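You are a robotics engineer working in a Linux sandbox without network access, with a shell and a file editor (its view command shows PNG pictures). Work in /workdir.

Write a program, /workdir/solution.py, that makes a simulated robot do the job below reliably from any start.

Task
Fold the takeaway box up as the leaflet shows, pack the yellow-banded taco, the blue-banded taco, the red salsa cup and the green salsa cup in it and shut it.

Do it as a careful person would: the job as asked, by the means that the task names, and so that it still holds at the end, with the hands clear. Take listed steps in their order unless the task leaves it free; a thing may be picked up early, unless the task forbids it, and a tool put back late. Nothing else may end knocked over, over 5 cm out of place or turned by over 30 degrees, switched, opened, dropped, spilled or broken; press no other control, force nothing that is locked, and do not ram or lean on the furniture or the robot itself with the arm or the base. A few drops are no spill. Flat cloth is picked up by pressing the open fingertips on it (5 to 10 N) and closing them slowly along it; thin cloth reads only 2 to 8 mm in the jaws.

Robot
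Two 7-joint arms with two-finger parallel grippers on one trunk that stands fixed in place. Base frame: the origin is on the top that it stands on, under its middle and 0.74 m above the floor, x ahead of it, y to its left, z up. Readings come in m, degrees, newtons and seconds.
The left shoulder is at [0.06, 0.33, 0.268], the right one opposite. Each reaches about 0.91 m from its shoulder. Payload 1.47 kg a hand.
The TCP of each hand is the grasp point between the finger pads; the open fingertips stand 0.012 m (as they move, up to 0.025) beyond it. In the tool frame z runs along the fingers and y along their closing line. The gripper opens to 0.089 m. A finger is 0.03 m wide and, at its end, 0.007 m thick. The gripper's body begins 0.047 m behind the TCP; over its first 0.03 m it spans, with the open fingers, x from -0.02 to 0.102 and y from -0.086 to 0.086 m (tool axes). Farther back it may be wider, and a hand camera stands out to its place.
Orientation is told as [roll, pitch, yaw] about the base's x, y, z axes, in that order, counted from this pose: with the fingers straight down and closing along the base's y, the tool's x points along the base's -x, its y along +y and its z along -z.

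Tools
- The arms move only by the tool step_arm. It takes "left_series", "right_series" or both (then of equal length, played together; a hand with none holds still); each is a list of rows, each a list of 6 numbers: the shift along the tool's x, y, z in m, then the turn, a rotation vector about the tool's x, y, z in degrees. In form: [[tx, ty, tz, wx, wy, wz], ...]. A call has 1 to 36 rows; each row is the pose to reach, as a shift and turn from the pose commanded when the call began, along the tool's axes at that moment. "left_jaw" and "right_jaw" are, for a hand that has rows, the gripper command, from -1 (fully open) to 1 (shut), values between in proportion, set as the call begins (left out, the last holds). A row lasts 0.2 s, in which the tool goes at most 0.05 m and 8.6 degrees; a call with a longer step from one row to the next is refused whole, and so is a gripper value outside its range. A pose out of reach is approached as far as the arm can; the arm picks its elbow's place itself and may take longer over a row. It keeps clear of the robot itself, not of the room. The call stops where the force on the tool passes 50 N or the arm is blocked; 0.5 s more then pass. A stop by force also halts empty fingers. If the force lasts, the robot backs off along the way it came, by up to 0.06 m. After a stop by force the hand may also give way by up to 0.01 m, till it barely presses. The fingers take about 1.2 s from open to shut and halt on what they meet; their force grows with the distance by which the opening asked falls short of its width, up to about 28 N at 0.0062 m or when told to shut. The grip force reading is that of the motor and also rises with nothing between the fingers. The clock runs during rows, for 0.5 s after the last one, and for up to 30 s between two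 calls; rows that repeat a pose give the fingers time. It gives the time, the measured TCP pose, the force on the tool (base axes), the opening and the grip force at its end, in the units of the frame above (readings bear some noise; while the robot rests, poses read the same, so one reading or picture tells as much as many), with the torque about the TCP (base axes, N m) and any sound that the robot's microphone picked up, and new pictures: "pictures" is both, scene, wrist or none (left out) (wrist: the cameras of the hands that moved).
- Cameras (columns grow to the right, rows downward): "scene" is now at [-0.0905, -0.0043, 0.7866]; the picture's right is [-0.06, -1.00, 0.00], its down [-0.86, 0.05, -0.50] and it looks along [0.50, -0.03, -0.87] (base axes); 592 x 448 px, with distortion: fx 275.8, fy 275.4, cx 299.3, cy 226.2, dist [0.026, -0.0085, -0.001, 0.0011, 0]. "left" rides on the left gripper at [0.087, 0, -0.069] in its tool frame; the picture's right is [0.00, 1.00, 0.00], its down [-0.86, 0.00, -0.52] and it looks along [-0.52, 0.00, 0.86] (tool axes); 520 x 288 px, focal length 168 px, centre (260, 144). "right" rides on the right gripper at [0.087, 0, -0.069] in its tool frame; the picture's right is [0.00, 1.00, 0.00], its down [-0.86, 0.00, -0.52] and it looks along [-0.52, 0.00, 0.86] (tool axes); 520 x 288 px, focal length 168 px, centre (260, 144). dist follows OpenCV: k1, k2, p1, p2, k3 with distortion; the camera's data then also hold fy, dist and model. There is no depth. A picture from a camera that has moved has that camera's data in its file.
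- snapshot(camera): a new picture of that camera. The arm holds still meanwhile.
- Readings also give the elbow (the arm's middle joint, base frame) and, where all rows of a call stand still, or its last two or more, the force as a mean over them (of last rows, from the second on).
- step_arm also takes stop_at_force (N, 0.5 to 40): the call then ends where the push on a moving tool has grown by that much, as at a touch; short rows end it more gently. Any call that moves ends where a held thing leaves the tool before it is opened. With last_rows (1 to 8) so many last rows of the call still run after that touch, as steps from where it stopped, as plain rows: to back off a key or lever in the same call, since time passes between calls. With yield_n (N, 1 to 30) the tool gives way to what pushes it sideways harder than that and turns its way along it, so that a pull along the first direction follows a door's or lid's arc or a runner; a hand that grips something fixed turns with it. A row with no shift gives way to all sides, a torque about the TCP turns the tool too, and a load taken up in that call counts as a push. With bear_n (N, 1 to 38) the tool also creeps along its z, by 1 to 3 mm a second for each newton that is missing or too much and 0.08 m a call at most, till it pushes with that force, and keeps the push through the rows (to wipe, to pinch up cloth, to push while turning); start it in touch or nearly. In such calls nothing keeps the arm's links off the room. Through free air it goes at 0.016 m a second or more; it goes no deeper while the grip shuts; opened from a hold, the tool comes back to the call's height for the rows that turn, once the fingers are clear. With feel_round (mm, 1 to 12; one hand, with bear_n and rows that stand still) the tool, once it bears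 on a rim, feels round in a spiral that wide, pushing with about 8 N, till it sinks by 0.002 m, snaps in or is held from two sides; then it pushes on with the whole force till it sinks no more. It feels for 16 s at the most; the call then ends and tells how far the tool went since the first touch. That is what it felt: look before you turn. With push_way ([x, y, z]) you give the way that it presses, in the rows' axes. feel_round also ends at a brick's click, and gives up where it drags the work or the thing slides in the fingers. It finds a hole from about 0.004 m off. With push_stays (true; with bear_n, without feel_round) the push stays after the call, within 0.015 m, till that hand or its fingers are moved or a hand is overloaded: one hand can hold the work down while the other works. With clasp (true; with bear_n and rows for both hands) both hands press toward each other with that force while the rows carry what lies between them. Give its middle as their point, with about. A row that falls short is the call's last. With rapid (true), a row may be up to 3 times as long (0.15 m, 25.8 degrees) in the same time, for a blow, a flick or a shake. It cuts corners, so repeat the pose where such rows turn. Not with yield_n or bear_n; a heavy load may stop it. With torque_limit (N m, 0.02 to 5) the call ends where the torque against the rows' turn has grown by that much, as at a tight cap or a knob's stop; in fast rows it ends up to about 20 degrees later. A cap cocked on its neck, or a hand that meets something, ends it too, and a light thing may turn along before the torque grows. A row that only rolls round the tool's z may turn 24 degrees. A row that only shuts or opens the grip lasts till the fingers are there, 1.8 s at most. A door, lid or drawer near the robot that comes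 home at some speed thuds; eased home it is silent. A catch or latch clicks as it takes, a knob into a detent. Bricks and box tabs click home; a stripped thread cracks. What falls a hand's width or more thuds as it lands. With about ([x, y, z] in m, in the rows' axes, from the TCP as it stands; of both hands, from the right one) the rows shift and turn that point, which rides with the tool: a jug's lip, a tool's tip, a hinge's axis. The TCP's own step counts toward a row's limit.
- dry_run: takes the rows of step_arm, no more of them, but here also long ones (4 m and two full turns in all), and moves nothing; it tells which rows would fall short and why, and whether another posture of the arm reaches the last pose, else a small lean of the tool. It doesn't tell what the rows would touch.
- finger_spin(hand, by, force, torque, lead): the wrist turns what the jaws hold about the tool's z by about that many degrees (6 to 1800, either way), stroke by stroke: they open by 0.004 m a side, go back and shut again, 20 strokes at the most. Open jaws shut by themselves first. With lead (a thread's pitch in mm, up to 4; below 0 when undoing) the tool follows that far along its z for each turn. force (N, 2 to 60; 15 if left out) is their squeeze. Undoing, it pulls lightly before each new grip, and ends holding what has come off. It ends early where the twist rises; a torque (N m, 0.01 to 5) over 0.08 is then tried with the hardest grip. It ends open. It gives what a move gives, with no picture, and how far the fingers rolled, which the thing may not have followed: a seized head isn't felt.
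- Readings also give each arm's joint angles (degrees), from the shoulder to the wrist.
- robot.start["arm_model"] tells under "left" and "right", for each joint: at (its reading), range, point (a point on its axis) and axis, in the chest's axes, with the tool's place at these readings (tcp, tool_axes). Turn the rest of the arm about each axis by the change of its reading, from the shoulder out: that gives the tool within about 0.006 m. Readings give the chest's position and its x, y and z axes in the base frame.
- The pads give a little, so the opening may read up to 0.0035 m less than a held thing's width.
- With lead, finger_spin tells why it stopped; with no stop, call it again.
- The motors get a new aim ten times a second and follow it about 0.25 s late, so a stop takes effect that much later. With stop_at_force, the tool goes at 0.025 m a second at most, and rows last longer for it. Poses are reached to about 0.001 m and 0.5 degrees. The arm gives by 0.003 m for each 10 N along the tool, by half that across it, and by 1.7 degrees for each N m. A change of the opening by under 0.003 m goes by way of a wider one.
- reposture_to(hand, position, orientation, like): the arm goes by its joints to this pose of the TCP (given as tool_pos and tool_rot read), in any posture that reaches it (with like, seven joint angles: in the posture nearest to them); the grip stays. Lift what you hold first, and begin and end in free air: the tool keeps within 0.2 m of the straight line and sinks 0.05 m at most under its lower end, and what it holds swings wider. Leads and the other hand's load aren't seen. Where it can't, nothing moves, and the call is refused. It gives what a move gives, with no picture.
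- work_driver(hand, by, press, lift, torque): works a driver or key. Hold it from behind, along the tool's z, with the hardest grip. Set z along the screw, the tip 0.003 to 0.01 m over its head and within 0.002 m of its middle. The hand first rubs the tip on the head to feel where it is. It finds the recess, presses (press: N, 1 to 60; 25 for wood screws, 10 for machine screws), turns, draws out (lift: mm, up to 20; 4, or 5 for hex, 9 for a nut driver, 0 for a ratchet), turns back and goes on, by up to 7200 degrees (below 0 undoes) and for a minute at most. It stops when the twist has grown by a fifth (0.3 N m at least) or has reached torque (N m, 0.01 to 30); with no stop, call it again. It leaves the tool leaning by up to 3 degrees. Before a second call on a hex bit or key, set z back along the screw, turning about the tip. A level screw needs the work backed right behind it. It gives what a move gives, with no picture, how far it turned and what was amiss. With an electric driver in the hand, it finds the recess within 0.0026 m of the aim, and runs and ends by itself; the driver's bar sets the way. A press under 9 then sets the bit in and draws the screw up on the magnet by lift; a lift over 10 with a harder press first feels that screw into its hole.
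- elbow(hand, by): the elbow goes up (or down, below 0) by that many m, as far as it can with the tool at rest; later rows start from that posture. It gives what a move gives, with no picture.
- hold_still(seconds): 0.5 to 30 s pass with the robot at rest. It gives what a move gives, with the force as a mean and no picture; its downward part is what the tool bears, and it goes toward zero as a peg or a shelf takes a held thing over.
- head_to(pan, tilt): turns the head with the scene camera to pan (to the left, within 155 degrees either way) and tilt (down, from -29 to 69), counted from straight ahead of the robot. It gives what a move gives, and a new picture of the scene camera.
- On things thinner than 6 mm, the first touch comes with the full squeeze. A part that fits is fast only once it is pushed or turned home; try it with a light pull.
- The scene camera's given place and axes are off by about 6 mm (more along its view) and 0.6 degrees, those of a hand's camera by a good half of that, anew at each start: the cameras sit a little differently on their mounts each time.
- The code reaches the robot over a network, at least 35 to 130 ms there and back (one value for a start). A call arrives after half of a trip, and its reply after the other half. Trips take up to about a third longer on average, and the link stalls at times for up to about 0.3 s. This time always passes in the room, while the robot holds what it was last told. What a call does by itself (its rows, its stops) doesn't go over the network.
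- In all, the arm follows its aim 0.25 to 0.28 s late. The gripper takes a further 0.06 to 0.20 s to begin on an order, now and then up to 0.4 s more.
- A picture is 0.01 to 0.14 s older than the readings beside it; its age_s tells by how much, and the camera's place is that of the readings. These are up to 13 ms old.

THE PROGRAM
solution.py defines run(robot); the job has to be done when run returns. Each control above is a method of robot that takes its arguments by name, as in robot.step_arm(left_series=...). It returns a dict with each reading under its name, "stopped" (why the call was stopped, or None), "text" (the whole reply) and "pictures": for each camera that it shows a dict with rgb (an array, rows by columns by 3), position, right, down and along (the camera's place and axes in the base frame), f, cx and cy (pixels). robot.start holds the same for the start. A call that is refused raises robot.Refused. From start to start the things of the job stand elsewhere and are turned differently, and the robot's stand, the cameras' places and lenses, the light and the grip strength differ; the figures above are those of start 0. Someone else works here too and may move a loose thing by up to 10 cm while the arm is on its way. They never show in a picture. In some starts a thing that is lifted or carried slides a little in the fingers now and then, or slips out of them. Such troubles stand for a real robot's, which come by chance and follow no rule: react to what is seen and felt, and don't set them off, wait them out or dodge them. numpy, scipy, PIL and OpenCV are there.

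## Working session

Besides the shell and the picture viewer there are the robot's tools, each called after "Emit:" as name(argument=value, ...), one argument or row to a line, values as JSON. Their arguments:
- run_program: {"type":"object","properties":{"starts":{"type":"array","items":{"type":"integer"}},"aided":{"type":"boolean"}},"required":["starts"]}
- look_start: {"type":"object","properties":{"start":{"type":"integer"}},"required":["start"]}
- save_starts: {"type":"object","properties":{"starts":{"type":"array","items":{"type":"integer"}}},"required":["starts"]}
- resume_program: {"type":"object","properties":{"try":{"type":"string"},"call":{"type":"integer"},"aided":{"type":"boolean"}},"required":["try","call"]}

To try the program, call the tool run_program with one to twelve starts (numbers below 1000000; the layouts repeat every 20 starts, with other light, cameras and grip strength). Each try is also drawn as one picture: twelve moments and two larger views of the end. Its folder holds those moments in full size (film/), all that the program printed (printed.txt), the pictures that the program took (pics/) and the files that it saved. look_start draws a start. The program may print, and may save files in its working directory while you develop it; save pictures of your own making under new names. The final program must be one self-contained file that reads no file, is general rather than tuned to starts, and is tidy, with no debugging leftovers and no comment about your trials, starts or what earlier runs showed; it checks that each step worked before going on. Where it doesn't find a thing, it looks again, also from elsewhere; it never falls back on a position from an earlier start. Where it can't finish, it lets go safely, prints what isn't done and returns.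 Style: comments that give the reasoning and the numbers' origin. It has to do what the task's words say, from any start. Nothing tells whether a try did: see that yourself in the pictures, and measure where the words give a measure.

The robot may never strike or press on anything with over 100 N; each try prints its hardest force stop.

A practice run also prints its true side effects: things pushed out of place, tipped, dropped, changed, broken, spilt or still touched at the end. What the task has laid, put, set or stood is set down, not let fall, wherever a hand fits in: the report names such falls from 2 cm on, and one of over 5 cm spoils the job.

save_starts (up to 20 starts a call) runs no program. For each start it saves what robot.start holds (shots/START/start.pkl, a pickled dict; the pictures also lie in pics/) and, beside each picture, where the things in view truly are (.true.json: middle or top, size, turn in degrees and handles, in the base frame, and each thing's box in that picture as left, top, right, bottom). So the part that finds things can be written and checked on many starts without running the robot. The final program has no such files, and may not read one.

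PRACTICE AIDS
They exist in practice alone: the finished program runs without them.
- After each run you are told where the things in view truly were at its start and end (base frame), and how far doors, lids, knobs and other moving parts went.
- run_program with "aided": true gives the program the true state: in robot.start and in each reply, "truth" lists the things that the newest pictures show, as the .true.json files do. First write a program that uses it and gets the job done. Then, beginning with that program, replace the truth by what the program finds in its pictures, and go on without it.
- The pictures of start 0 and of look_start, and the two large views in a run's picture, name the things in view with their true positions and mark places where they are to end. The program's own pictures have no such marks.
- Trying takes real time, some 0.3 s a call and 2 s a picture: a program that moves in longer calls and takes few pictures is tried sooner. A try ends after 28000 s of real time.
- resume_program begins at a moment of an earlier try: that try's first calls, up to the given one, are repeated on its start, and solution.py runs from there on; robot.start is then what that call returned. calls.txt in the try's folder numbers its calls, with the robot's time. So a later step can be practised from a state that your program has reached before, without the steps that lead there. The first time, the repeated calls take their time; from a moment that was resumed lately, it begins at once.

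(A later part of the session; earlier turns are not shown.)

```bash
cd /workdir; cat src/60_fold.py
```

```text
# ---------------------------------------------------------------------------- folding the box
#
# Points are in the box frame and follow from the blank's measures above. s is 1 for the left
# hand and side, -1 for the right. Leans and yaws are chosen so that the bodies and cameras of
# the hands stay off the card and off each other.

WALL_X, WALL_Y = 0.064, 0.0983  # the floor's creases
AJAR = 0.04  # an opening that goes over a wall with room to spare


def on_panel(angle, along, under=HALF_THICK):
    """How far out from the crease, and how high, a point of a panel at this angle lies.

    along counts from the crease, under from the panel's middle plane toward its underside.
    """
    cos, sin = heading(angle)
    return np.array([along * cos + under * sin, HALF_THICK + along * sin - under * cos])


def pinch(hand, pose):
    """Take one thickness of card between the fingers."""
    hand.feel_to(pose)
    hand.jaws(0)
    if not 0.0012 < hand.width < 0.007:
        raise Upset(f'the {hand.name} hand has not got the card')


def fold_front(job):
    """Raise the front wall where the blank lies; from then on it is the box's handle.

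    One hand holds the floor down with 36 N. The other pushes on the wall's 3 mm edge with
    17 N, at which friction lifts it. That leaves it a little off the table, and a second
    stroke gets under it.
    """
    def room(hand):
        work, hold = (job.card.to_base([x, 0.03 * hand.side, 0]) for x in (0.08, -0.03))
        return min(rod_distance(hold, hand.shoulder * [1, 1, 0], work),
                   rod_distance(work, hand.other.shoulder * [1, 1, 0], hold))

    hand = max(job.hands.values(), key=room)
    holder, s, edge = hand.other, hand.side, 0.0573

    def at(out, z, angle=0):
        lean = np.interp(angle, [40, 100], [0, 21])
        return job.pose([WALL_X + out, 0.03 * s, z], 180 * s, lean, offset=FAR_SIDE)

    def hold(z):
        return job.pose([-0.035, 0.03 * s, z], 0, -14, 0, OPEN, -FAR_SIDE)

    hand.travel(at(0.096, 0.06), 0)
    holder.travel(hold(0.05), OPEN, rest=2)
    confirm(holder)
    holder.hold_down(hold(0.003), 36)
    hand.go([at(0.066, 0.03), at(0.064, 0.006)], rest=1)
    hand.go(at(0.064, 0.002), pace=0.003, rest=1)
    table = 0.0003 + hand.miss(at(0.064, 0.002))[2]
    hand.go(at(0.064, table), pace=0.003, rest=1)
    push = 0.005
    for _ in range(4):
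        hand.go(at(edge - push, table), pace=0.004, rest=2)
        missing = 17 - hand.force[0]
        if missing < 2.5 or push > 0.013:
            break
        push += min(0.004, missing * 0.00055)  # arm and fingers give 0.55 mm for each newton
    hand.go([at(*on_panel(a, edge) + [-push, table]) for a in range(4, 25, 4)], rest=1)
    hand.go([at(0.066, 0.024), at(0.066, 0.006)], pace=0.01, rest=1)
    push -= 0.003
    hand.go([at(0.064, table), at(edge - push, table)], pace=0.003, rest=1)
    # As the wall rises the fingertip slides from its edge down onto its face.
    hand.go([at(*on_panel(a, edge) - [np.interp(a, [40, 80], [push, 0.003]),
                                      np.interp(a, [40, 80], [0.003, 0.01])], a)
             for a in [*range(8, 40, 4), *range(40, 89, 8)]], rest=1)
    hand.go([at(*on_panel(a, 0.047), a) for a in range(96, 161, 8)], rest=2)
    job.wait(12)
    hand.go([at(*on_panel(a, 0.047), a) for a in range(150, 69, -20)] + [at(0.056, 0.09)])
    holder.lift_off()
    # The ears are bent outward where they lay on the side panels.
    job.expect({'front': 90, 'left front ear': -30, 'right front ear': -30})
    review(hand)


def carry(job, x, y):
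    """Take the box by its front wall and slide it to a place, square to the robot."""
    hand = job.left if job.card['y'] + y > 0 else job.right
    s, start = hand.side, job.card
    lean = np.clip(90 - start['front'], -6, 6)

    def at(z):
        return job.pose([0.0645 + z * math.tan(math.radians(lean)), 0.03 * s, z], 270 * s, lean)

    hand.travel(at(0.09), AJAR, rest=2)
    confirm(hand)
    pinch(hand, at(0.03))
    path = []
    for place in np.linspace([start['x'], start['y'], start['turn']], [x, y, 0], 9)[1:]:
        job.card = start.but(dict(zip(('x', 'y', 'turn'), place)))
        path.append(at(0.03))
    hand.go(path, pace=0.015, rest=1)
    hand.jaws(AJAR, 3)
    hand.go(at(0.10))
    review(hand)


def bring_to(job, x):
    """See that the box stands at x, and across where its flat panels keep off the food."""
    flat = cKDTree(Card({'x': x}).cloud()[:, :2])
    balls = [ball for name, place in job.food.items() for ball in food_balls(name, place)]

    def cost(y):
        gaps = [flat.query(ball[:2] - [0, y])[0] - ball[3] for ball in balls]
        return 0.2 * abs(y) + max(0.028 - min(gaps, default=1), 0)

    y = min(np.linspace(-0.08, 0.08, 17), key=cost)
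    for _ in range(3):
        card = job.card
        if abs(card['x'] - x) < 0.007 and abs(card['turn']) < 4:
            if cost(card['y']) < cost(y) + 0.005:
                return
        carry(job, x, y)
    raise Upset('the box does not stay where it is put')


def bring_to_edge(job):
    """Let the front 36 mm of the floor, and so of the side panels, hang over the table's edge."""
    bring_to(job, job.edge - 0.028)


def behind_lid(hand, out, z, y=0.116, lean=0):
    """The back of a fingertip so far out from the back wall's crease; by default on the wing."""
    s = hand.side
    return hand.job.pose([-WALL_X - out, y * s, z], 265 * s, lean,
                         -s * np.interp(out, [0.086, 0.136], [0, 4]), offset=FINGER_BACK * s)


def under_wing(hand, angle, away=0.0):
    """An upright finger that reaches 25 to 37 mm below the wing's far edge, which rides on it."""
    out, z = on_panel(angle, 0.17)
    return behind_lid(hand, out + 0.0085 + away, z - np.interp(angle, [45, 70], [0.037, 0.025]))


def sweep_lid(hand):
    """Get a finger behind the raised lid's wing, and sweep lid and back wall upright."""
    first = np.clip(hand.job.card['back'] - 3, 18, 70)
    hand.travel(raised(under_wing(hand, first, 0.021), 0.053), 0)
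    hand.feel_to(under_wing(hand, first, 0.016))
    hand.go([under_wing(hand, a) for a in np.linspace(first, 90, 13)], rest=1)


def crease_back(job):
    """Hold the back wall down and tilt the floor up by its handle; then sweep the lid up.

    The tilt leaves the lid 20 degrees off the table, enough for a finger. At that angle it
    weighs as much as the rest and the blank might rock back on it, so the handle is held till
    the sweep has made it about 40 degrees.
    """
    bring_to(job, max(job.edge - 0.028, 0.372))  # the rising lid has to pass the head's post
    hand = job.left if job.card['y'] > -0.005 else job.right
    holder, s = hand.other, hand.side

    def at(angle, z=0.025):
        lean = 0.42 * angle  # the front wall's own crease gives the rest of the turn
        out, up = 0.1285 * heading(angle) + z * heading(90 + lean)
        return job.pose([out - WALL_X, 0.045 * s, up], 270 * s, -lean)

    def hold(z):
        return job.pose([-0.1, -0.05 * s, z], -270 * s, 0, -16 * s)

    hand.travel(at(0, 0.09), AJAR, rest=2)
    confirm(hand)
    pinch(hand, at(0))
    holder.travel(hold(0.044), 0)
    holder.hold_down(hold(0.007), 16)
    hand.go([at(a) for a in range(6, 61, 6)], rest=12)
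    hand.go([at(a) for a in range(50, 19, -10)], rest=1)
    holder.lift_off(job.pose([-0.06, -0.2 * s, 0.16], -265 * s))
    hand.go([at(a) for a in (12, 6, 0)], rest=1)
    job.expect({'back': 21})
    sweep_lid(holder)
    job.wait(3)
    holder.go([under_wing(holder, a) for a in range(80, 29, -10)]
              + [under_wing(holder, 30, 0.016), raised(under_wing(holder, 30, 0.021), 0.05)])
    job.expect({'back': 40})
    hand.jaws(AJAR, 3)
    hand.go(at(0, 0.1))
    review(hand)


def beside(hand, out, z, lean, x=0.058, lean_x=15, width=0.0):
    """The lower fingertip so far out from the side wall's crease, the wrist leaning outward."""
    s = hand.side
    return hand.job.pose([x, (WALL_Y + out) * s, z], 180 * s, lean_x, lean * s, width,
                         (0, -s * width / 2, 0))


def crease_rim(job, hand):
    """Bend a side panel at its rim while it lies flat, so that it will roll inward later."""
    bring_to_edge(job)
    holder, s = hand.other, hand.side

    def arc(angle):
        return beside(hand, *on_panel(angle, 0.044, 0.005) + [0.0615, 0], 50)

    def hold(z):
        return job.pose([-0.003, 0.112 * s, z], -180 * s, 0, -30 * s, offset=FINGER_BACK * s)

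    hand.travel(beside(hand, 0.15, 0.08, 35), 0)
    holder.travel(hold(0.04), 0, rest=2)
    confirm(holder)
    holder.hold_down(hold(0.003), 18)
    hand.feel_to([beside(hand, 0.15, -0.02, 50), beside(hand, 0.105, -0.02, 50)])
    hand.go([arc(a) for a in range(-10, 116, 8)], rest=12)
    hand.go([arc(a) for a in range(100, 39, -15)]
            + [beside(hand, 0.14, 0.03, 50), beside(hand, 0.15, 0.08, 35)])
    holder.lift_off()
    job.expect({f'{hand.name} rim': 50})
    review(holder)


def fold_back(job):
    """Sweep the lid up and press the back wall over, with the box held by a side panel."""
    bring_to_edge(job)
    hand = job.right if job.card['y'] > -0.005 else job.left
    holder, s, at = hand.other, hand.side, partial(behind_lid, hand)

    def hold(along):
        out, z = on_panel(62, along, 0)
        return job.pose([-0.02, -s * (0.1563 + out), z], -180 * s, 0, -28 * s)

    holder.travel(hold(0.09), AJAR, rest=2)
    confirm(holder)
    pinch(holder, hold(0.028))
    holder.go(raised(hold(0.028), -0.002), rest=1)
    sweep_lid(hand)
    # The finger slides down to the back wall itself, lest the lid's crease give instead.
    hand.go([at(*on_panel(angle, along), y, lean) for angle, along, y, lean in (
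        (90, 0.14, 0.116, 0), (106, 0.14, 0.116, -8), (114, 0.135, 0.116, -12),
        (122, 0.125, 0.116, -15), (128, 0.11, 0.116, -15), (128, 0.10, 0.06, -15),
        (130, 0.085, 0.04, -15), (132, 0.07, 0.04, -15), (134, 0.057, 0.04, -12),
        (138, 0.047, 0.04, -8), (146, 0.047, 0.04, -4), (154, 0.047, 0.04, 0),
        (158, 0.047, 0.04, 0))], spin=4.5, rest=2)
    job.wait(12)
    hand.go([at(*on_panel(angle, along), 0.04, lean) for angle, along, lean in (
        (140, 0.05, -5), (130, 0.07, -12), (120, 0.11, -15), (105, 0.16, -15))]
        + [at(0.046, 0.2, 0.06, -10), at(0.046, 0.2, 0.2), at(-WALL_X, 0.15, 0.24)])
    holder.jaws(AJAR, 3)
    holder.go(hold(0.10))
    job.expect({'back': 88, 'left back ear': -14, 'right back ear': -14})
    review(holder)


def floor_pose(holder, z):
    """Shut fingers over the holder's own half of the floor; high up, farther from the lid."""
    s = holder.side
    return holder.job.pose([np.interp(z, [0.03, 0.1], [-0.011, 0.009]), 0.047 * s, z + 0.0036],
                           270 * s, 13, 14 * s)


def hold_floor(holder):
    holder.travel(floor_pose(holder, 0.10), 0, rest=2)
    confirm(holder)
    holder.feel_to(floor_pose(holder, 0.03), rest=0)
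    holder.hold_down(floor_pose(holder, 0.003), 20)


def fold_ear(job, hand, wall):
    """Sweep an ear round its upright crease with a finger's narrow side, to 155 degrees."""
    s, ear = hand.side, f'{hand.name} {wall} ear'

    def at(angle, along=0.037, z=0.031):
        out, inward = on_panel(angle, along, 0.006) - [0, HALF_THICK]
        if wall == 'front':
            return job.pose([WALL_X - inward, (0.095 + out) * s, z], 270 * s, 0, 8 * s,
                            offset=FAR_SIDE)
        # At the back the hand has to lean away from the lid, and turns as it comes inside.
        return job.pose([inward - WALL_X, (0.095 + out) * s, z],
                        np.interp(angle, [70, 130], [270, 215]) * s,
                        np.interp(angle, [25, 70, 130], [12, 28, 24]),
                        np.interp(angle, [35, 80, 120], [30, 10, 0]) * s, offset=FAR_SIDE)

    behind = min(job.card[ear], 0) - 32
    if wall == 'front':
        hand.travel(at(behind, 0.07, 0.08), 0)
        hand.go(at(behind, 0.07))
    else:
        hand.travel(at(behind + 15, 0.095, 0.06), 0)
        hand.go(at(behind + 5, 0.08))
    top = 158 if wall == 'front' else 155
    hand.go([at(behind + 10, 0.045)] + [at(a) for a in np.linspace(behind + 25, top, 15)], rest=2)
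    job.wait(5)
    hand.go([at(a) for a in np.linspace(top, 75, 5)] + [at(65, 0.045, 0.035), at(65, 0.06, 0.09)])
    job.expect({ear: 86, wall: 82})


def fold_ears(job, hand):
    bring_to_edge(job)
    hold_floor(hand.other)
    for wall in ('back', 'front'):
        if job.card[f'{hand.name} {wall} ear'] < EAR_IN:
            fold_ear(job, hand, wall)
    hand.other.lift_off(floor_pose(hand.other, 0.11))
    review(hand)


def square_walls(job, hand):
    """Folding the ears leaves both walls leaning out; set them upright, or the side wall jams."""
    s = hand.side

    def back(angle, y=0.116):
        out, z = on_panel(angle, 0.135)
        return job.pose([-WALL_X - out, y * s, z], 265 * s, -4, 20 * s, offset=FINGER_BACK * s)

    def front(x, z=0.04):
        return job.pose([x, 0.06 * s, z], 180 * s, 5, offset=FAR_SIDE)

    behind = job.card['back'] - 12
    hand.travel(back(behind, 0.18), 0)
    hand.go([back(behind), back(98)], pace=0.015, rest=3)
    hand.go([back(76), back(76, 0.18)], pace=0.025)
    job.expect({'back': 87})
    hand.travel(front(0.10, 0.06))
    hand.go(front(0.08))
    hand.go(front(0.06), pace=0.006, rest=3)
    hand.go(front(0.10, 0.06), pace=0.02)
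    job.expect({'front': 89})


def roll_side(hand):
    """Lift a side wall from below, then shut the fingers round it as its inner half rolls down."""
    def arc(angle):
        return beside(hand, *on_panel(angle, 0.048, 0.005), np.interp(angle, [20, 80], [55, 46]))

    def across(slope, along, z, ajar, away=0.0):
        """Pose and opening with one fingertip on the wall's outside, at height z, and one on
        its inner half, along from the rim. The wall is ajar degrees short of upright."""
        slant = math.tan(math.radians(ajar))
        span = np.array([0.0072 - (0.062 - z) * slant, 0.062 - z]) + along * heading(slope)
        lean, width = math.degrees(math.atan2(span[1], span[0])), np.hypot(*span)
        return beside(hand, 0.0022 + z * slant + away, z, lean, 0.008, 9, width), width

    hand.travel(beside(hand, 0.15, 0.08, 35), 0)
    hand.feel_to([beside(hand, 0.14, -0.018, 55), beside(hand, 0.052, -0.018, 55)])
    hand.go([arc(a) for a in np.linspace(-6, 86, 12)], rest=8)
    # The wall springs back to about half way, and the open hand takes it up again.
    hand.go([arc(70), arc(50), beside(hand, 0.075, 0.04, 46, 0.008, 9)], rest=1)
    hand.go(*across(24, 0.043, 0.046, 5, 0.1), rest=2)
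    upright = across(24, 0.043, 0.046, 5)[0]
    hand.go(upright, pace=0.015, rest=2)
    miss = hand.miss(upright) * [0, 1, 0, 0, 0, 0]
    for stage in ((0, 0.043, 0.039, 5), (-20, 0.043, 0.033, 5), (-38, 0.044, 0.026, 4),
                  (-53, 0.047, 0.018, 3), (-66, 0.052, 0.012, 2)):
        pose, width = across(*stage)
        hand.go(pose + miss, width, pace=0.006, rest=2)


def fold_side(job, hand):
    """Fold a side wall up and over the ears, and press its two tabs into the floor's slots."""
    bring_to_edge(job)
    clicks, s = job.clicks, hand.side
    hold_floor(hand.other)
    if not job.locked:
        square_walls(job, hand)
    roll_side(hand)

    def grip(lean=0, z=0.012):
        return beside(hand, 0.0015, z, lean, 0.008, 9, 0.01)

    def on_rim(z):
        return job.pose([-0.008, 0.0935 * s, z], 180 * s, 9)

    # Three layers of card make 10 mm. If it is more, the tabs drag; rocking the wall frees them.
    hand.go(grip(), 0, rest=5)
    for _ in range(3):
        if hand.width > 0.0115:
            hand.go([grip(10), grip(10), grip()], spin=3, rest=2)
    closed = hand.width < 0.0115
    hand.jaws(0.03, 3)
    hand.go(grip(z=0.09), pace=0.025)
    if closed:
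        hand.go(on_rim(0.09), 0, rest=2)
        hand.go(on_rim(0.068))
        hand.go(on_rim(0.056), pace=0.003, rest=2)  # 5 mm below the rim's top: about 15 N
        hand.go(on_rim(0.10))
    hand.other.lift_off(floor_pose(hand.other, 0.11))
    side = {f'{hand.name} {fold}': angle for fold, angle in LOCKED_SIDE.items()}
    job.expect({**side, 'front': 86, 'back': 85})
    review(hand)
    # Unless its tabs hold it, the wall springs open by tens of degrees.
    if job.card[f'{hand.name} outer'] > 83:
        job.tabs[hand.name] += max(job.clicks - clicks, 1)
        if job.tabs[hand.name] >= 2:
            job.card = job.seen_card = job.card.but(side)
```

```bash
cd /workdir; cat src/80_lid.py src/90_main.py; cat dev/hook.py dev/lg.py dev/build.py
```

```text
# ---------------------------------------------------------------------------- shutting the lid


def flap_pose(hand, angle=0, away=0.0):
    """Fingers 16 mm from the crease of the lid's flap, with the flap bent by this angle.

    They lie in its plane and come in aslant from their own side, which keeps the wrist in range.
    """
    job, s = hand.job, hand.side
    rotation, shift = job.card.but({'lid': 0, 'tuck': angle}).frames()['tuck']
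    cos, sin = heading(35)
    along, across = np.array([cos, -s * sin, 0]), np.array([sin, s * cos, 0])
    axes = rotation @ np.c_[across, np.cross(along, across), along]
    tip = rotation @ [-0.2615, 0.015 * s, 0] + shift
    return pose_of(tip - axes[:, 2] * (finger_length(0) + away), axes, 270 * s + job.card['turn'])


def take_flap(hand):
    hand.travel(flap_pose(hand, away=0.07), AJAR, rest=2)
    confirm(hand)
    pinch(hand, flap_pose(hand))


def leave_flap(hand, angle=0):
    hand.jaws(AJAR, 3)
    hand.go(flap_pose(hand, angle, 0.07))


def fold_wing(job, hand):
    """Hold the lid by its flap and sweep a wing round to 168 degrees; it springs back to 95."""
    s = hand.side

    def at(angle, along=0.038):
        rotation, shift = job.card.but({'lid': 0}).frames()['lid']
        out, inward = on_panel(angle, along) - [0, HALF_THICK]
        point = job.card.to_box(rotation @ [-0.2025, (0.0865 + out) * s, inward] + shift)
        # The finger's corner does the pushing: first its front face, past 90 degrees its back.
        point += [np.interp(angle, [75, 105], [-0.008, 0.008]), 0.015 * s, 0]
        return job.pose(point, 270 * s, np.interp(angle, [0, 60, 120, 160], [-3, 0, 24, 32]),
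                        s * np.interp(angle, [0, 90, 160], [8, 16, 10]))

    take_flap(hand.other)
    hand.travel(raised(at(-30, 0.045), 0.07), 0)
    hand.go([at(-30, 0.04)] + [at(a, np.interp(a, [0, 40], [0.033, 0.038]))
                               for a in np.linspace(-12, 168, 23)], rest=2)
    job.wait(10)
    hand.go([at(a) for a in np.linspace(168, 70, 8)] + [at(62, 0.06), raised(at(62, 0.07), 0.03)])
    job.expect({f'{hand.name} wing': 95})
    leave_flap(hand.other)
    review(hand)


def crease_flap(job):
    """Bend the lid's flap to 102 degrees; it springs back to about 52."""
    hand = job.left
    stand_aside(hand.other)
    take_flap(hand)
    hand.go([raised(flap_pose(hand, a), -0.003) for a in np.linspace(0, 102, 15)], rest=2)
    job.wait(6)
    hand.go([flap_pose(hand, a) for a in np.linspace(102, 55, 7)], rest=1)
    leave_flap(hand, 55)
    job.expect({'tuck': 52})
    review(hand)


def shut(job):
    """Bring the lid down by its flap, and steer the flap in behind the front wall.

    The hand is half open. Its front finger draws the flap down and in; its back finger comes
    to lie on the lid and presses it home. The other hand is a stop behind the box. slope is
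    the lid's angle to the table, bend the flap's angle to the lid.
    """
    hand, stop, opening = job.left, job.right, 0.062
    first_slope, first_bend = 180 - job.card['back'] - job.card['lid'], job.card['tuck']
    lean_back = 180 - job.card['back']
    miss = np.zeros(6)

    def on_flap(slope, bend, along=0.035):
        """X and Z of a point on the flap's outside. The back wall comes upright as it is pulled."""
        wall = heading(np.interp(slope, [82, 92], [89, lean_back]))
        return ([-WALL_X, HALF_THICK] + 0.0585 * wall + 0.123 * heading(slope)
                + along * heading(slope - bend) + HALF_THICK * heading(slope - bend + 90))

    def finger(point, lean, lean_y=0):
        return job.pose([point[0], 0.012, point[1]], 270, lean, lean_y, opening,
                        (0, opening / 2, 0))

    def at(slope, bend):
        lean = np.interp(slope, [18, 22, 27, 32, 38, 45, 55, 70, 95],
                         [16, 12, 8, 4.5, 2, 0, 0, -6, -10])
        return finger(on_flap(slope, bend, np.interp(slope, [55, 80], [0.035, 0.03])), lean,
                      np.interp(slope, [25, 50], [3, 8]))

    def steer(path, **options):
        """The flap has some 8 mm of play, so the arm's miss is made up after each move."""
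        hand.go([pose + miss for pose in path], rest=2, **options)
        miss[:2] += hand.miss(path[-1])[:2]

    def behind(x, z, y=0.012):
        return job.pose([x, -y, z], 0, -13, -8, 0.05, FAR_SIDE)

    stand_aside(stop)
    hand.travel(raised(at(first_slope, first_bend - 5), 0.04), opening, rest=2)
    confirm(hand)
    steer([at(first_slope, first_bend - 5), at(first_slope - 5, first_bend + 3)], pace=0.01)
    # The flap's crease gives a little as the lid's does.
    for slope, more in ((80, 8), (70, 12), (62, 16), (55, 22)):
        steer([at(slope, first_bend + more)], pace=0.01)
    job.expect({'back': 91, 'lid': 34, 'tuck': 75})
    stop.travel(behind(-0.08, 0.035, 0.02), 0.05)
    stop.go(behind(-0.066, 0.028), rest=1)
    stop.go(stop.aim + stop.miss(stop.aim) * [1, 1, 0, 0, 0, 0], rest=1)
    # The pull on the flap slides the box back against the stop.
    job.card = job.card.but({'x': job.card['x'] - 0.0025})
    # Bent to 115 degrees, the flap has its edge 10 mm inside the front wall as it comes down.
    for path in ([at(50, 86), at(45, 97)], [at(38, 108)], [at(32, 114)]):
        steer(path, pace=0.012)
    for slope, bend in ((27, 116), (22, 115), (18, 111)):
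        steer([at(slope, bend)], pace=0.006)
    x, z = on_flap(18, 106)
    steer([finger((x + 0.001, z + 0.002), 9), finger((x + 0.006, z + 0.002), 3)], spin=2.5)
    steer([finger((x + 0.014, z + 0.001), 0), finger((x + 0.02, 0.061), 0)], pace=0.003)
    steer([finger((x + 0.02, 0.056), 0)], pace=0.002)
    job.wait(15)
    hand.go([finger((x + 0.02, z + 0.02), 0), finger((x + 0.03, z + 0.08), 10, 10)], pace=0.01)
    stop.go([behind(-0.08, 0.035), behind(-0.08, 0.09, 0.03)])
    job.expect({'lid': 90, 'tuck': 90})
    review(hand)
# ---------------------------------------------------------------------------- the job

EAR_IN = 65  # from this angle on, the rising side wall pushes an ear the rest of the way


def steps(job):
    """The work in its order: what each step is, how to tell that it is done, and how to do it."""
    def bent(angle, *folds):
        return lambda: min(job.card[fold] for fold in folds) > angle

    yield 'find the blank', lambda: job.edge is not None, partial(survey, job)
    yield 'raise the front wall', bent(72, 'front'), partial(fold_front, job)
    yield 'crease the back wall', bent(14, 'back'), partial(crease_back, job)
    for hand in (job.right, job.left):
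        yield (f'crease the {hand.name} rim', bent(35, f'{hand.name} rim'),
               partial(crease_rim, job, hand))
    yield 'raise the back wall', bent(76, 'back'), partial(fold_back, job)
    for hand in (job.left, job.right):
        yield (f'fold the {hand.name} ears in',
               bent(EAR_IN, f'{hand.name} front ear', f'{hand.name} back ear'),
               partial(fold_ears, job, hand))
    for hand in (job.right, job.left):
        yield (f'lock the {hand.name} side', lambda side=hand.name: side in job.locked,
               partial(fold_side, job, hand))
    for name in TACOS + CUPS:
        if name == CUPS[0]:
            yield ('make room for the cups', lambda: job.packed[TACOS[1]][1] < -0.008,
                   partial(push_tacos, job))
        yield f'pack the {name}', lambda name=name: name in job.packed, partial(pack, job, name)
    for hand in (job.left, job.right):
        yield (f'fold the {hand.name} wing in', bent(87, f'{hand.name} wing'),
               partial(fold_wing, job, hand))
    yield 'crease the flap', bent(40, 'tuck'), partial(crease_flap, job)
    yield 'shut the lid', lambda: job.card['back'] + job.card['lid'] > 174, partial(shut, job)


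def back_out(job):
    """Let go and draw back along the fingers. The hand that holds the box down goes last."""
    for hand in sorted(job.hands.values(), key=lambda hand: hand.force[2]):
        if hand.laden and hand.grip > 2:
            hand.go(hand.pose * [1, 1, 0, 1, 1, 1], touch=4)
        hand.laden = False
        if hand.width > 0.0012 and hand.grip > 2:
            hand.jaws(min(hand.width + 0.02, OPEN))
        pose = hand.pose
        if Room(hand, hand.width).gaps(pose[None])[0] < 0.02:
            hand.go([pose, pose - np.r_[0.07 * tool_axes(pose)[:, 2], 0, 0, 0]], pace=0.015)


def see_to(job, what, done, step):
    """Do a step till it is seen to be done; after an upset, draw back and look first."""
    upset = False
    for tries_left in range(4, -1, -1):
        try:
            if upset:
                back_out(job)
                job.worked = list(FOLDS)
                if job.edge is not None:
                    review(job.left)
                upset = False
            if done():
                return
            if tries_left:
                step()
        except (Upset, job.robot.Refused) as reason:
            print(f'While trying to {what}: {reason}.')
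            upset = True
    raise GiveUp(f'four tries to {what} have failed')


def run(robot):
    job = Job(robot)
    to_do = list(steps(job))
    try:
        while to_do:
            see_to(job, *to_do[0])
            del to_do[0]
        print('The box is folded, packed and shut.')
    except GiveUp as reason:
        with contextlib.suppress(Upset, robot.Refused):
            back_out(job)
        print(f'Stopped, as {reason}. Not done: {"; ".join(what for what, _, _ in to_do)}.')


# ======================================================================= development hooks
import pickle, sys, time, glob, copy, builtins
STOP_AFTER = None
_log = open('log.txt', 'w'); _looks = open('looks.pkl', 'wb'); _states = open('state.pkl', 'wb')
def log(*a):
    builtins.print(*[str(np.round(x, 4).tolist()).replace(' ', '') if isinstance(x, np.ndarray) else (round(x, 4) if isinstance(x, float) else x) for x in a], file=_log, flush=True)
def print(*a):
    builtins.print(*a); log('PRINT', *a)
TN = {'front wall': 'front', 'back wall': 'back', 'lid': 'lid', 'tuck flap': 'tuck'}
for _t, _h in (('right', 'left'), ('left', 'right')):
    TN.update({f'{_t} {k}': f'{_h} {v}' for k, v in {'front ear': 'front ear', 'back ear': 'back ear', 'outer wall': 'outer', 'wall top': 'rim', 'inner wall': 'inner', 'lid wing': 'wing'}.items()})
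def short(k): return ''.join(w[0] for w in k.split()).upper() if ' ' in k else k
def true_card(T):
    c = {}
    if 'takeaway box' in T:
        t = T['takeaway box']; c['x'], c['y'] = t['centre'][:2]; c['turn'] = t['yaw'] - 90
    pv = [np.array(T[n]['pivot']) for n in ('right outer wall', 'left outer wall') if n in T]
    if len(pv) == 2:
        d = pv[0] - pv[1]; c['turn'] = math.degrees(math.atan2(-d[0], d[1]))
        if 'x' not in c: c['x'], c['y'] = (pv[0] + pv[1])[:2] / 2
    for n, t in T.items():
        if n in TN: c[TN[n]] = t['now']
    return c
class Spy:
    def __init__(s, robot):
        s.r = robot; s.start = robot.start; s.Refused = robot.Refused; s.T = {}; s.n = 0
    def __getattr__(s, name):
        f = getattr(s.r, name)
        def call(**kw):
            r = f(**kw); s.n += 1
            if name not in ('snapshot', 'dry_run'): s.T = {}
            for t in r.get('truth') or []: s.T[t['name'].replace('takeaway box ', '')] = t
            extra = [l for l in r.get('text', '').split('\n') if l and not l.startswith(('t:', 'left_', 'right_', 'chest', 'head', 'left joints', 'right joints', 'stops so far'))]
            if name in ('step_arm', 'reposture_to', 'hold_still') and extra or name == 'dry_run' and 'fall short' in r['text']: log('   !!', name, str(extra)[:230])
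            return r
        return call
def where():
    f = sys._getframe(2); pre = ''
    while f.f_code.co_name in ('go', '_go', 'travel', 'feel_to', 'jaws', 'steer', '<lambda>', 'look', '_look', 'sight', 'confirm'):
        pre = pre or {'travel': 'T', 'feel_to': 'F', 'jaws': 'J'}.get(f.f_code.co_name, ''); f = f.f_back
    return f'{f.f_code.co_name}:{f.f_lineno - f.f_code.co_firstlineno}{pre}'
def state(h):
    p = h.pose; tip = h.job.card.to_box(p[:3] + tool_axes(p)[:, 2] * finger_length(h.width))
    return f"{h.name[0].upper()}{np.round(tip * 1000).astype(int).tolist()} e{np.round(h.job.card.axes.T @ (p - h.aim)[:3] * 1000).astype(int).tolist()} F{np.round(h.force).astype(int).tolist()} w{h.width * 1000:.1f} g{h.grip:.0f}".replace(', ', ',')
def patch():
    global review, see_to, box_moved, route, survey
    go0, look0, review0, see0, moved0, route0, sight0, survey0 = Hand.go, Job.look, review, see_to, box_moved, route, Job.sight, survey
    def _go(s, *a, **kw):
        w = where()
        try: return go0(s, *a, **kw)
        finally:
            log(f'  {w} t{s.job.reply["t"]:.0f}', state(s), state(s.other) if np.linalg.norm(s.other.force) > 3 else '')
            if any(k in w for k in globals().get('WATCH', ())):
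                s.job.look(s.name, s.other.name); c = true_card(s.job.robot.T); log('      truth', {short(k): round(v) for k, v in c.items() if k in FOLDS and abs(v) > 1}, trace(s.job))
    def _look(s, *c):
        v = look0(s, *c)
        pickle.dump(dict(kind=where(), t=s.reply['t'], card=dict(s.card), edge=s.edge, food=dict(s.food), packed=dict(s.packed), tabs=dict(s.tabs), worked=list(s.worked), truth=list(s.robot.T.values()), cams={k: (c.error.copy(), c.cast.copy()) for k, c in s.cameras.items()},
                         pics={n: {k: x for k, x in w.picture.items() if k != 'rgb'} for n, w in zip(c or s.cameras, v)}), _looks); _looks.flush()
        return v
    def compare(job, tag):
        c = true_card(job.robot.T); k = job.card
        e = [round(float(k[q] - c[q]) * f, 1) for q, f in (('x', 1000), ('y', 1000), ('turn', 1)) if q in c]
        log(tag, f't{job.reply["t"]} at[{k["x"]:.3f},{k["y"]:.3f},{k["turn"]:.0f}] err{e} fit{getattr(job, "agreed", 0):.2f}'.replace(', ', ','), *[f'{short(q)}={k[q]:.0f}' + (f'/{c[q]:.0f}' if q in c and abs(c[q] - k[q]) > 3.5 else '') for q in FOLDS if abs(k[q]) > 5 or abs(c.get(q, 0)) > 5])
    def food(job):
        o = []
        for n in TACOS + CUPS:
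            t = job.robot.T.get(n); p = job.food.get(n)
            if n in job.packed and t: o.append(f'{n[:3]}IN{np.round(job.card.to_box(np.array(t["centre"])) * 1000).astype(int).tolist()}y{wrapped(t["yaw"] - job.card["turn"], 180):.0f}t{t["tilt"]}')
            elif t and p is not None: o.append(f'{n[:3]}{np.round((p[:2] - t["centre"][:2]) * 1000).astype(int).tolist()}' + (f'y{wrapped(p[2] - t["yaw"], 180):.0f}' if n in TACOS else '') + (f't{t["tilt"]}' if t['tilt'] else ''))
            elif n not in job.packed: o.append(f'{n[:3]}{"?" if p is None else "+"}')
        return ' '.join(o).replace(', ', ',')
    refit0 = Job.refit
    def _refit(s, views):
        c, a = refit0(s, views); s.agreed = a; return c, a
    def _review(h):
        review0(h); compare(h.job, 'REVIEW')
        if len(h.job.locked) == 2: log('FOOD', food(h.job))
    def _survey(job):
        survey0(job); compare(job, 'SURVEY'); log('FOOD', food(job), 'edge', job.edge)
    def _moved(h):
        r = moved0(h)
        if r: compare(h.job, 'MOVED')
        return r
    def _sight(s, h, n):
        p = sight0(s, h, n); t = s.robot.T.get(n)
        log('SIGHT', n[:3], None if p is None else (np.round(p, 3) if not t else np.round(np.r_[(p[:2] - t['centre'][:2]) * 1000, wrapped(p[2] - t['yaw'], 180) * (n in TACOS)])))
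        return p
    def _route(room, a, b, **kw):
        p = route0(room, a, b, **kw); P = [a] + p
        g = min(room.gaps(np.linspace(u, v, 6)).min() for u, v in zip(P, P[1:]))
        if g < min(.008, room.gaps(np.array([a, b])).min() - .003): log('TIGHT', round(g, 3), room.gaps(np.array([a, b])))
        return p
    def _see(job, what, done, step):
        if getattr(job, 'skip_to', what) != what: return
        job.__dict__.pop('skip_to', None)
        pickle.dump(dict(what=what, t=job.reply['t'], pos=job.left.pose[:3], card=dict(job.card), keep={k: copy.deepcopy(getattr(job, k)) for k in ('tabs', 'edge', 'food', 'packed')}, cams={k: (c.error, c.cast) for k, c in job.cameras.items()}, aims={k: h.aim for k, h in job.hands.items()}), _states); _states.flush()
        log('====', what, f't{job.reply["t"]} cpu{time.process_time():.0f} real{time.time() - T0:.0f}')
        see0(job, what, done, step)
        if what == STOP_AFTER: raise SystemExit
    Hand.go, Job.look, review, see_to, box_moved, route, Job.sight, Job.refit, survey = _go, _look, _review, _see, _moved, _route, _sight, _refit, _survey
    init0 = Job.__init__
    def _init(s, robot):
        init0(s, robot)
        if robot.start['t'] > 1:
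            best = None
            for f in sorted(glob.glob('/workdir/runs/*/state.pkl')):
                with open(f, 'rb') as fh, contextlib.suppress(EOFError):
                    while True:
                        l = pickle.load(fh); d = abs(l['t'] - robot.start['t']) + 100 * np.linalg.norm(l['pos'] - s.left.pose[:3])
                        if best is None or d < best[0] - 1e-6: best = (d, l, f)
            d, l, f = best; log('RESTORE', f, d, l['what']); s.skip_to = l['what']; s.card = s.seen_card = Card(l['card']); s.__dict__.update(l['keep'])
            for k, (e, c) in l['cams'].items(): s.cameras[k].error, s.cameras[k].cast = e, c
            for k, h in s.hands.items(): h.aim = l['aims'][k]
            review(s.left)
    Job.__init__ = _init
def trace(job):
    T = job.robot.T; o = []; F = lambda p: np.round(job.card.to_box(np.array(p)) * 1000).astype(int).tolist()
    if 'takeaway box' in T: o.append(f"box{F(T['takeaway box']['centre'])}")
    if 'tuck flap' in T and T['tuck flap']['now'] > 10:
        t = T['tuck flap']; p = np.array(t['pivot']); d = unit(np.array(t['handles'][0]) - p); o.append(f"crease{F(p)[::2]} edge{F(p + d * .0515)[::2]}")
    return ' '.join(o)
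patch(); run0 = run; T0 = time.time()
def run(robot):
    with contextlib.suppress(SystemExit): run0(Spy(robot))
    log('END', f'cpu{time.process_time():.0f} real{time.time() - T0:.0f}')
"""python3 dev/lg.py RUN [from-step [to-step]]: summary, or the whole log of some steps"""
import sys,glob,re
for r in sorted(glob.glob(f'/workdir/runs/{sys.argv[1]}*')):
    print('#####',r.split('/')[-1]); on=False
    T={float(m.group(2)):int(m.group(1)) for m in (re.match(r'\s*(\d+)\D.*?([\d.]+) s',c) for c in open(r+'/calls.txt')) if m}
    for l in open(r+'/log.txt'):
        l=l.rstrip()
        if l.startswith('===='):
            t=float(re.search(r' t([\d.]+)',l).group(1)); l=re.sub(r' cpu.*','',l)+(f' @{T[min(T,key=lambda u:abs(u-t))]}' if T else '')
            if len(sys.argv)>2: on=sys.argv[2] in l or on and len(sys.argv)>3 and sys.argv[3] not in l
        if (on if len(sys.argv)>2 else not l.startswith('  ') or '!!' in l and 'left the tool' not in l): print(l[:200])
"""python3 dev/build.py [final | NAME=VALUE ...]"""
import glob,sys
src='\n\n\n'.join(open(f).read().strip('\n') for f in sorted(glob.glob('/workdir/src/*.py')))+'\n'
for i,l in enumerate(src.split('\n')):
    if len(l)>100: print('long line',i+1,l[:60])
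open('/workdir/dev/final.py','w').write(src)
if sys.argv[1:]!=['final']: src+=open('/workdir/dev/hook.py').read()+'\n'.join(sys.argv[1:])+'\n'
compile(src,'solution.py','exec'); open('/workdir/solution.py','w').write(src); print(len(src.split('\n')),'lines')
```

```bash
cd /workdir; python3 dev/lg.py 073_start9 | tail -42; python3 dev/lg.py 073_start9 "pack the blue" | head -70
```

```text
REVIEW t371.6 at[0.378,-0.001,-0] err[0.3,0.1,-0.0] fit0.91 front=92 back=84 LR=54/50 LFE=-33 LBE=-10 RR=52 RFE=-33 RBE=-11
REVIEW t433.2 at[0.379,-0.000,0] err[0.8,0.5,-0.1] fit0.92 front=76 back=82 LR=54/50 LFE=92 LBE=88/84 RR=52 RFE=-33 RBE=-11
==== fold the right ears in t433.2 @189
REVIEW t495.8 at[0.379,0.000,0] err[1.0,0.0,0.2] fit0.91 front=78 back=82 LR=54/50 LFE=92/89 LBE=88/84 RR=52 RFE=89 RBE=89/83
==== lock the right side t495.8 @217
   !! step_arm ['heard: click, click']
REVIEW t581.8 at[0.379,-0.001,-0] err[0.3,-0.2,-0.3] fit0.94 front=92 back=86 LR=54/50 LFE=92/89 LBE=88/84 RO=89 RR=90 RI=90 RFE=84/90 RBE=81/90
==== lock the left side t581.8 @257
   !! step_arm ['heard: click, click']
REVIEW t653.6 at[0.381,0.000,-1] err[1.4,0.2,-0.0] fit0.91 front=91 back=85 LO=92 LR=86/89 LI=90 LFE=83/90 LBE=80/90 RO=90 RR=89 RI=91 RFE=90 RBE=90
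==== pack the yellow-banded taco t653.6 @293
REVIEW t678.6 at[0.342,-0.001,-0] err[0.9,0.0,-0.1] fit0.93 front=90 back=85 LO=90 LR=89 LI=91 LFE=90 LBE=90 RO=90 RR=89 RI=91 RFE=90 RBE=90
FOOD yel[-3,-3]y6 blu[1,1]y2 red[1,-1] gre[1,-1]
SIGHT yel [0.0,-0.0,0.0]
SIGHT yel [-1.0,2.0,0.0]
   !! step_arm ["stopped in row 2 (right hand): the force on the tool changed by as much as was asked; the commanded pose now lies on the row's line, as far along as the tool got"]
SIGHT yel [-1.0,1.0,0.0]
REVIEW t726.6 at[0.342,-0.001,-0] err[1.0,-0.1,-0.2] fit0.94 front=90 back=85 LO=90 LR=89 LI=91 LFE=90 LBE=90 RO=90 RR=89 RI=91 RFE=90 RBE=90
FOOD yelIN[-2,-41,17]y0t0 blu[1,1]y2 red[1,-1] gre[1,-1]
==== pack the blue-banded taco t726.6 @337
SIGHT blu [2.0,1.0,1.0]
SIGHT blu [4.0,-0.0,1.0]
PRINT While trying to pack the blue-banded taco: the blue-banded taco is not between the fingers.
REVIEW t771.9 at[0.342,-0.001,-0] err[0.9,0.0,-0.2] fit0.94 front=90 back=84 LO=90 LR=89 LI=91 LFE=90 LBE=90 RO=90 RR=89 RI=91 RFE=90 RBE=90
FOOD yelIN[-2,-41,17]y0t0 blu[1,0]y2 red[1,-1] gre[1,-1]
SIGHT blu [2.0,1.0,0.0]
SIGHT blu [4.0,-1.0,1.0]
PRINT While trying to pack the blue-banded taco: the blue-banded taco is not between the fingers.
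REVIEW t809.7 at[0.342,-0.001,-0] err[1.2,-0.1,-0.2] fit0.93 front=90 back=84 LO=90 LR=89 LI=91 LFE=90 LBE=90 RO=90 RR=89 RI=91 RFE=90 RBE=90
FOOD yelIN[-2,-41,17]y0t0 blu[1,1]y2 red[1,-1] gre[1,-1]
SIGHT blu [2.0,1.0,0.0]
SIGHT blu [4.0,-0.0,1.0]
PRINT While trying to pack the blue-banded taco: the blue-banded taco is not between the fingers.
REVIEW t853.9 at[0.342,-0.001,-0] err[1.2,0.1,-0.2] fit0.93 front=90 back=85 LO=90 LR=89 LI=91 LFE=90 LBE=90 RO=90 RR=89 RI=91 RFE=90 RBE=90
FOOD yelIN[-2,-41,17]y0t0 blu[1,1]y2 red[1,-1] gre[1,-1]
SIGHT blu [2.0,1.0,0.0]
SIGHT blu [3.0,1.0,0.0]
PRINT While trying to pack the blue-banded taco: the blue-banded taco is not between the fingers.
REVIEW t895.9 at[0.342,-0.001,-0] err[1.3,0.1,-0.1] fit0.93 front=90 back=84 LO=90 LR=89 LI=91 LFE=90 LBE=90 RO=90 RR=89 RI=91 RFE=90 RBE=90
FOOD yelIN[-2,-41,17]y0t0 blu[0,1]y1 red[1,-1] gre[1,-1]
PRINT Stopped, as four tries to pack the blue-banded taco have failed. Not done: pack the blue-banded taco; make room for the cups; pack the red salsa cup; pack the green salsa cup; fold the left wing
END cpu93 real984
##### 073_start9
==== pack the blue-banded taco t726.6 @337
  stand_by:3T t730 L[60,230,181] e[1,0,1] F[0,0,0] w88.8 g0
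  go_over:17 t738 R[-266,-186,104] e[-1,-1,0] F[0,0,0] w62.7 g0
SIGHT blu [2.0,1.0,1.0]
  close_in:24 t740 R[-263,-187,49] e[1,-1,0] F[0,0,-1] w62.7 g0
SIGHT blu [4.0,-0.0,1.0]
  close_in:21 t741 R[-262,-186,49] e[0,0,1] F[0,0,0] w62.7 g0
  close_in:22F t743 R[-261,-186,15] e[1,0,1] F[0,1,0] w62.7 g0
   !! step_arm ['stopped in row 5 (right hand): the held thing left the tool; the commanded pose is now the measured one']
  squeeze:10J t746 L[59,230,180] e[0,0,0] F[1,0,-1] w88.8 g0
  squeeze:10J t747 R[-260,-187,10] e[1,0,0] F[0,0,-1] w37.5 g0
  squeeze:10J t747 R[-260,-187,10] e[1,0,0] F[0,0,-1] w37.5 g0
  squeeze:21J t749 R[-260,-186,11] e[1,0,0] F[0,0,0] w47.5 g0
  squeeze:10J t750 R[-260,-187,10] e[1,0,0] F[0,0,0] w36.5 g0
  squeeze:21J t752 R[-260,-186,11] e[1,0,0] F[0,0,0] w47.5 g0
  squeeze:10J t754 R[-260,-187,10] e[1,0,0] F[0,0,0] w35.6 g2
PRINT While trying to pack the blue-banded taco: the blue-banded taco is not between the fingers.
  back_out:7J t756 R[-261,-186,12] e[1,0,0] F[0,0,0] w55.2 g0
  back_out:10 t758 R[-291,-170,74] e[-1,0,0] F[0,-1,0] w55.2 g0
  stand_by:3T t760 L[59,149,179] e[0,-1,-1] F[0,0,0] w88.8 g0
  stand_by:3T t769 R[58,-147,171] e[0,0,0] F[1,0,0] w55.2 g0
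  stand_by:6J t772 R[61,-150,180] e[0,0,0] F[0,0,0] w88.7 g0
REVIEW t771.9 at[0.342,-0.001,-0] err[0.9,0.0,-0.2] fit0.94 front=90 back=84 LO=90 LR=89 LI=91 LFE=90 LBE=90 RO=90 RR=89 RI=91 RFE=90 RBE=90
FOOD yelIN[-2,-41,17]y0t0 blu[1,0]y2 red[1,-1] gre[1,-1]
  stand_by:3T t776 L[59,229,178] e[0,-1,-2] F[0,0,0] w88.8 g0
  go_over:17 t785 R[-264,-184,104] e[0,0,0] F[0,0,0] w62.8 g0
SIGHT blu [2.0,1.0,0.0]
  close_in:24 t787 R[-262,-183,48] e[1,0,0] F[0,0,-1] w62.8 g0
SIGHT blu [4.0,-1.0,1.0]
  close_in:21 t788 R[-260,-185,49] e[1,0,0] F[0,0,-1] w62.8 g0
  close_in:22F t790 R[-260,-185,15] e[1,0,0] F[0,0,0] w62.8 g0
  squeeze:10J t792 R[-259,-186,11] e[1,0,0] F[0,0,0] w37.7 g0
  squeeze:21J t794 R[-259,-186,12] e[1,0,0] F[0,0,0] w48.2 g0
  squeeze:10J t796 R[-259,-186,11] e[1,0,0] F[0,0,0] w35.8 g0
PRINT While trying to pack the blue-banded taco: the blue-banded taco is not between the fingers.
  back_out:10 t797 R[-289,-172,73] e[-1,0,1] F[0,0,0] w35.8 g0
  stand_by:3T t799 L[60,151,178] e[1,1,-2] F[0,-1,0] w88.8 g0
  stand_by:3T t807 R[58,-146,168] e[1,0,-1] F[0,0,0] w35.8 g0
  stand_by:6J t810 R[61,-149,179] e[0,0,-1] F[0,0,0] w88.8 g0
REVIEW t809.7 at[0.342,-0.001,-0] err[1.2,-0.1,-0.2] fit0.93 front=90 back=84 LO=90 LR=89 LI=91 LFE=90 LBE=90 RO=90 RR=89 RI=91 RFE=90 RBE=90
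FOOD yelIN[-2,-41,17]y0t0 blu[1,1]y2 red[1,-1] gre[1,-1]
  stand_by:3T t814 L[59,231,179] e[0,1,0] F[0,1,0] w88.8 g0
  go_over:17 t822 R[-269,-181,104] e[0,-1,0] F[0,0,0] w62.6 g0
SIGHT blu [2.0,1.0,0.0]
  close_in:24 t824 R[-270,-181,49] e[-1,-1,1] F[0,0,0] w62.6 g0
SIGHT blu [4.0,-0.0,1.0]
  close_in:21 t825 R[-266,-182,49] e[-1,0,0] F[0,1,0] w62.6 g0
  close_in:22F t827 R[-265,-180,14] e[0,1,1] F[0,0,0] w62.6 g0
  squeeze:10J t829 R[-264,-181,10] e[0,1,1] F[0,0,0] w37.5 g0
  squeeze:21J t831 R[-264,-181,11] e[0,1,1] F[0,0,0] w47.6 g0
  squeeze:10J t833 R[-264,-181,10] e[0,1,1] F[0,0,0] w36.1 g0
  squeeze:21J t834 R[-264,-181,11] e[0,1,1] F[0,0,0] w48.1 g0
   !! step_arm ['stopped in row 5 (right hand): the held thing left the tool; the commanded pose is now the measured one']
  squeeze:10J t837 L[60,230,179] e[0,0,0] F[-1,0,0] w88.8 g0
  squeeze:10J t838 R[-263,-182,10] e[0,0,1] F[-1,0,0] w34.6 g0
  squeeze:10J t838 R[-263,-182,10] e[0,0,1] F[-1,0,0] w34.6 g0
PRINT While trying to pack the blue-banded taco: the blue-banded taco is not between the fingers.
  back_out:10 t840 R[-292,-167,71] e[1,1,-1] F[-1,0,0] w34.6 g0
  stand_by:3T t841 L[60,149,178] e[1,-1,-2] F[0,-1,0] w88.8 g0
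  stand_by:3T t851 R[58,-148,168] e[1,-1,-1] F[0,0,0] w34.6 g0
  stand_by:6J t854 R[60,-150,180] e[0,0,0] F[0,0,0] w88.8 g0
REVIEW t853.9 at[0.342,-0.001,-0] err[1.2,0.1,-0.2] fit0.93 front=90 back=85 LO=90 LR=89 LI=91 LFE=90 LBE=90 RO=90 RR=89 RI=91 RFE=90 RBE=90
FOOD yelIN[-2,-41,17]y0t0 blu[1,1]y2 red[1,-1] gre[1,-1]
  stand_by:3T t858 L[59,230,181] e[-1,0,1] F[0,0,0] w88.8 g0
  go_over:17 t867 R[-269,-180,103] e[0,0,-1] F[0,0,0] w62.8 g0
SIGHT blu [2.0,1.0,0.0]
  close_in:24 t869 R[-269,-181,49] e[-1,-1,0] F[0,0,0] w62.8 g0
SIGHT blu [3.0,1.0,0.0]
  close_in:21 t870 R[-266,-179,49] e[0,-1,1] F[0,1,0] w62.8 g0
```

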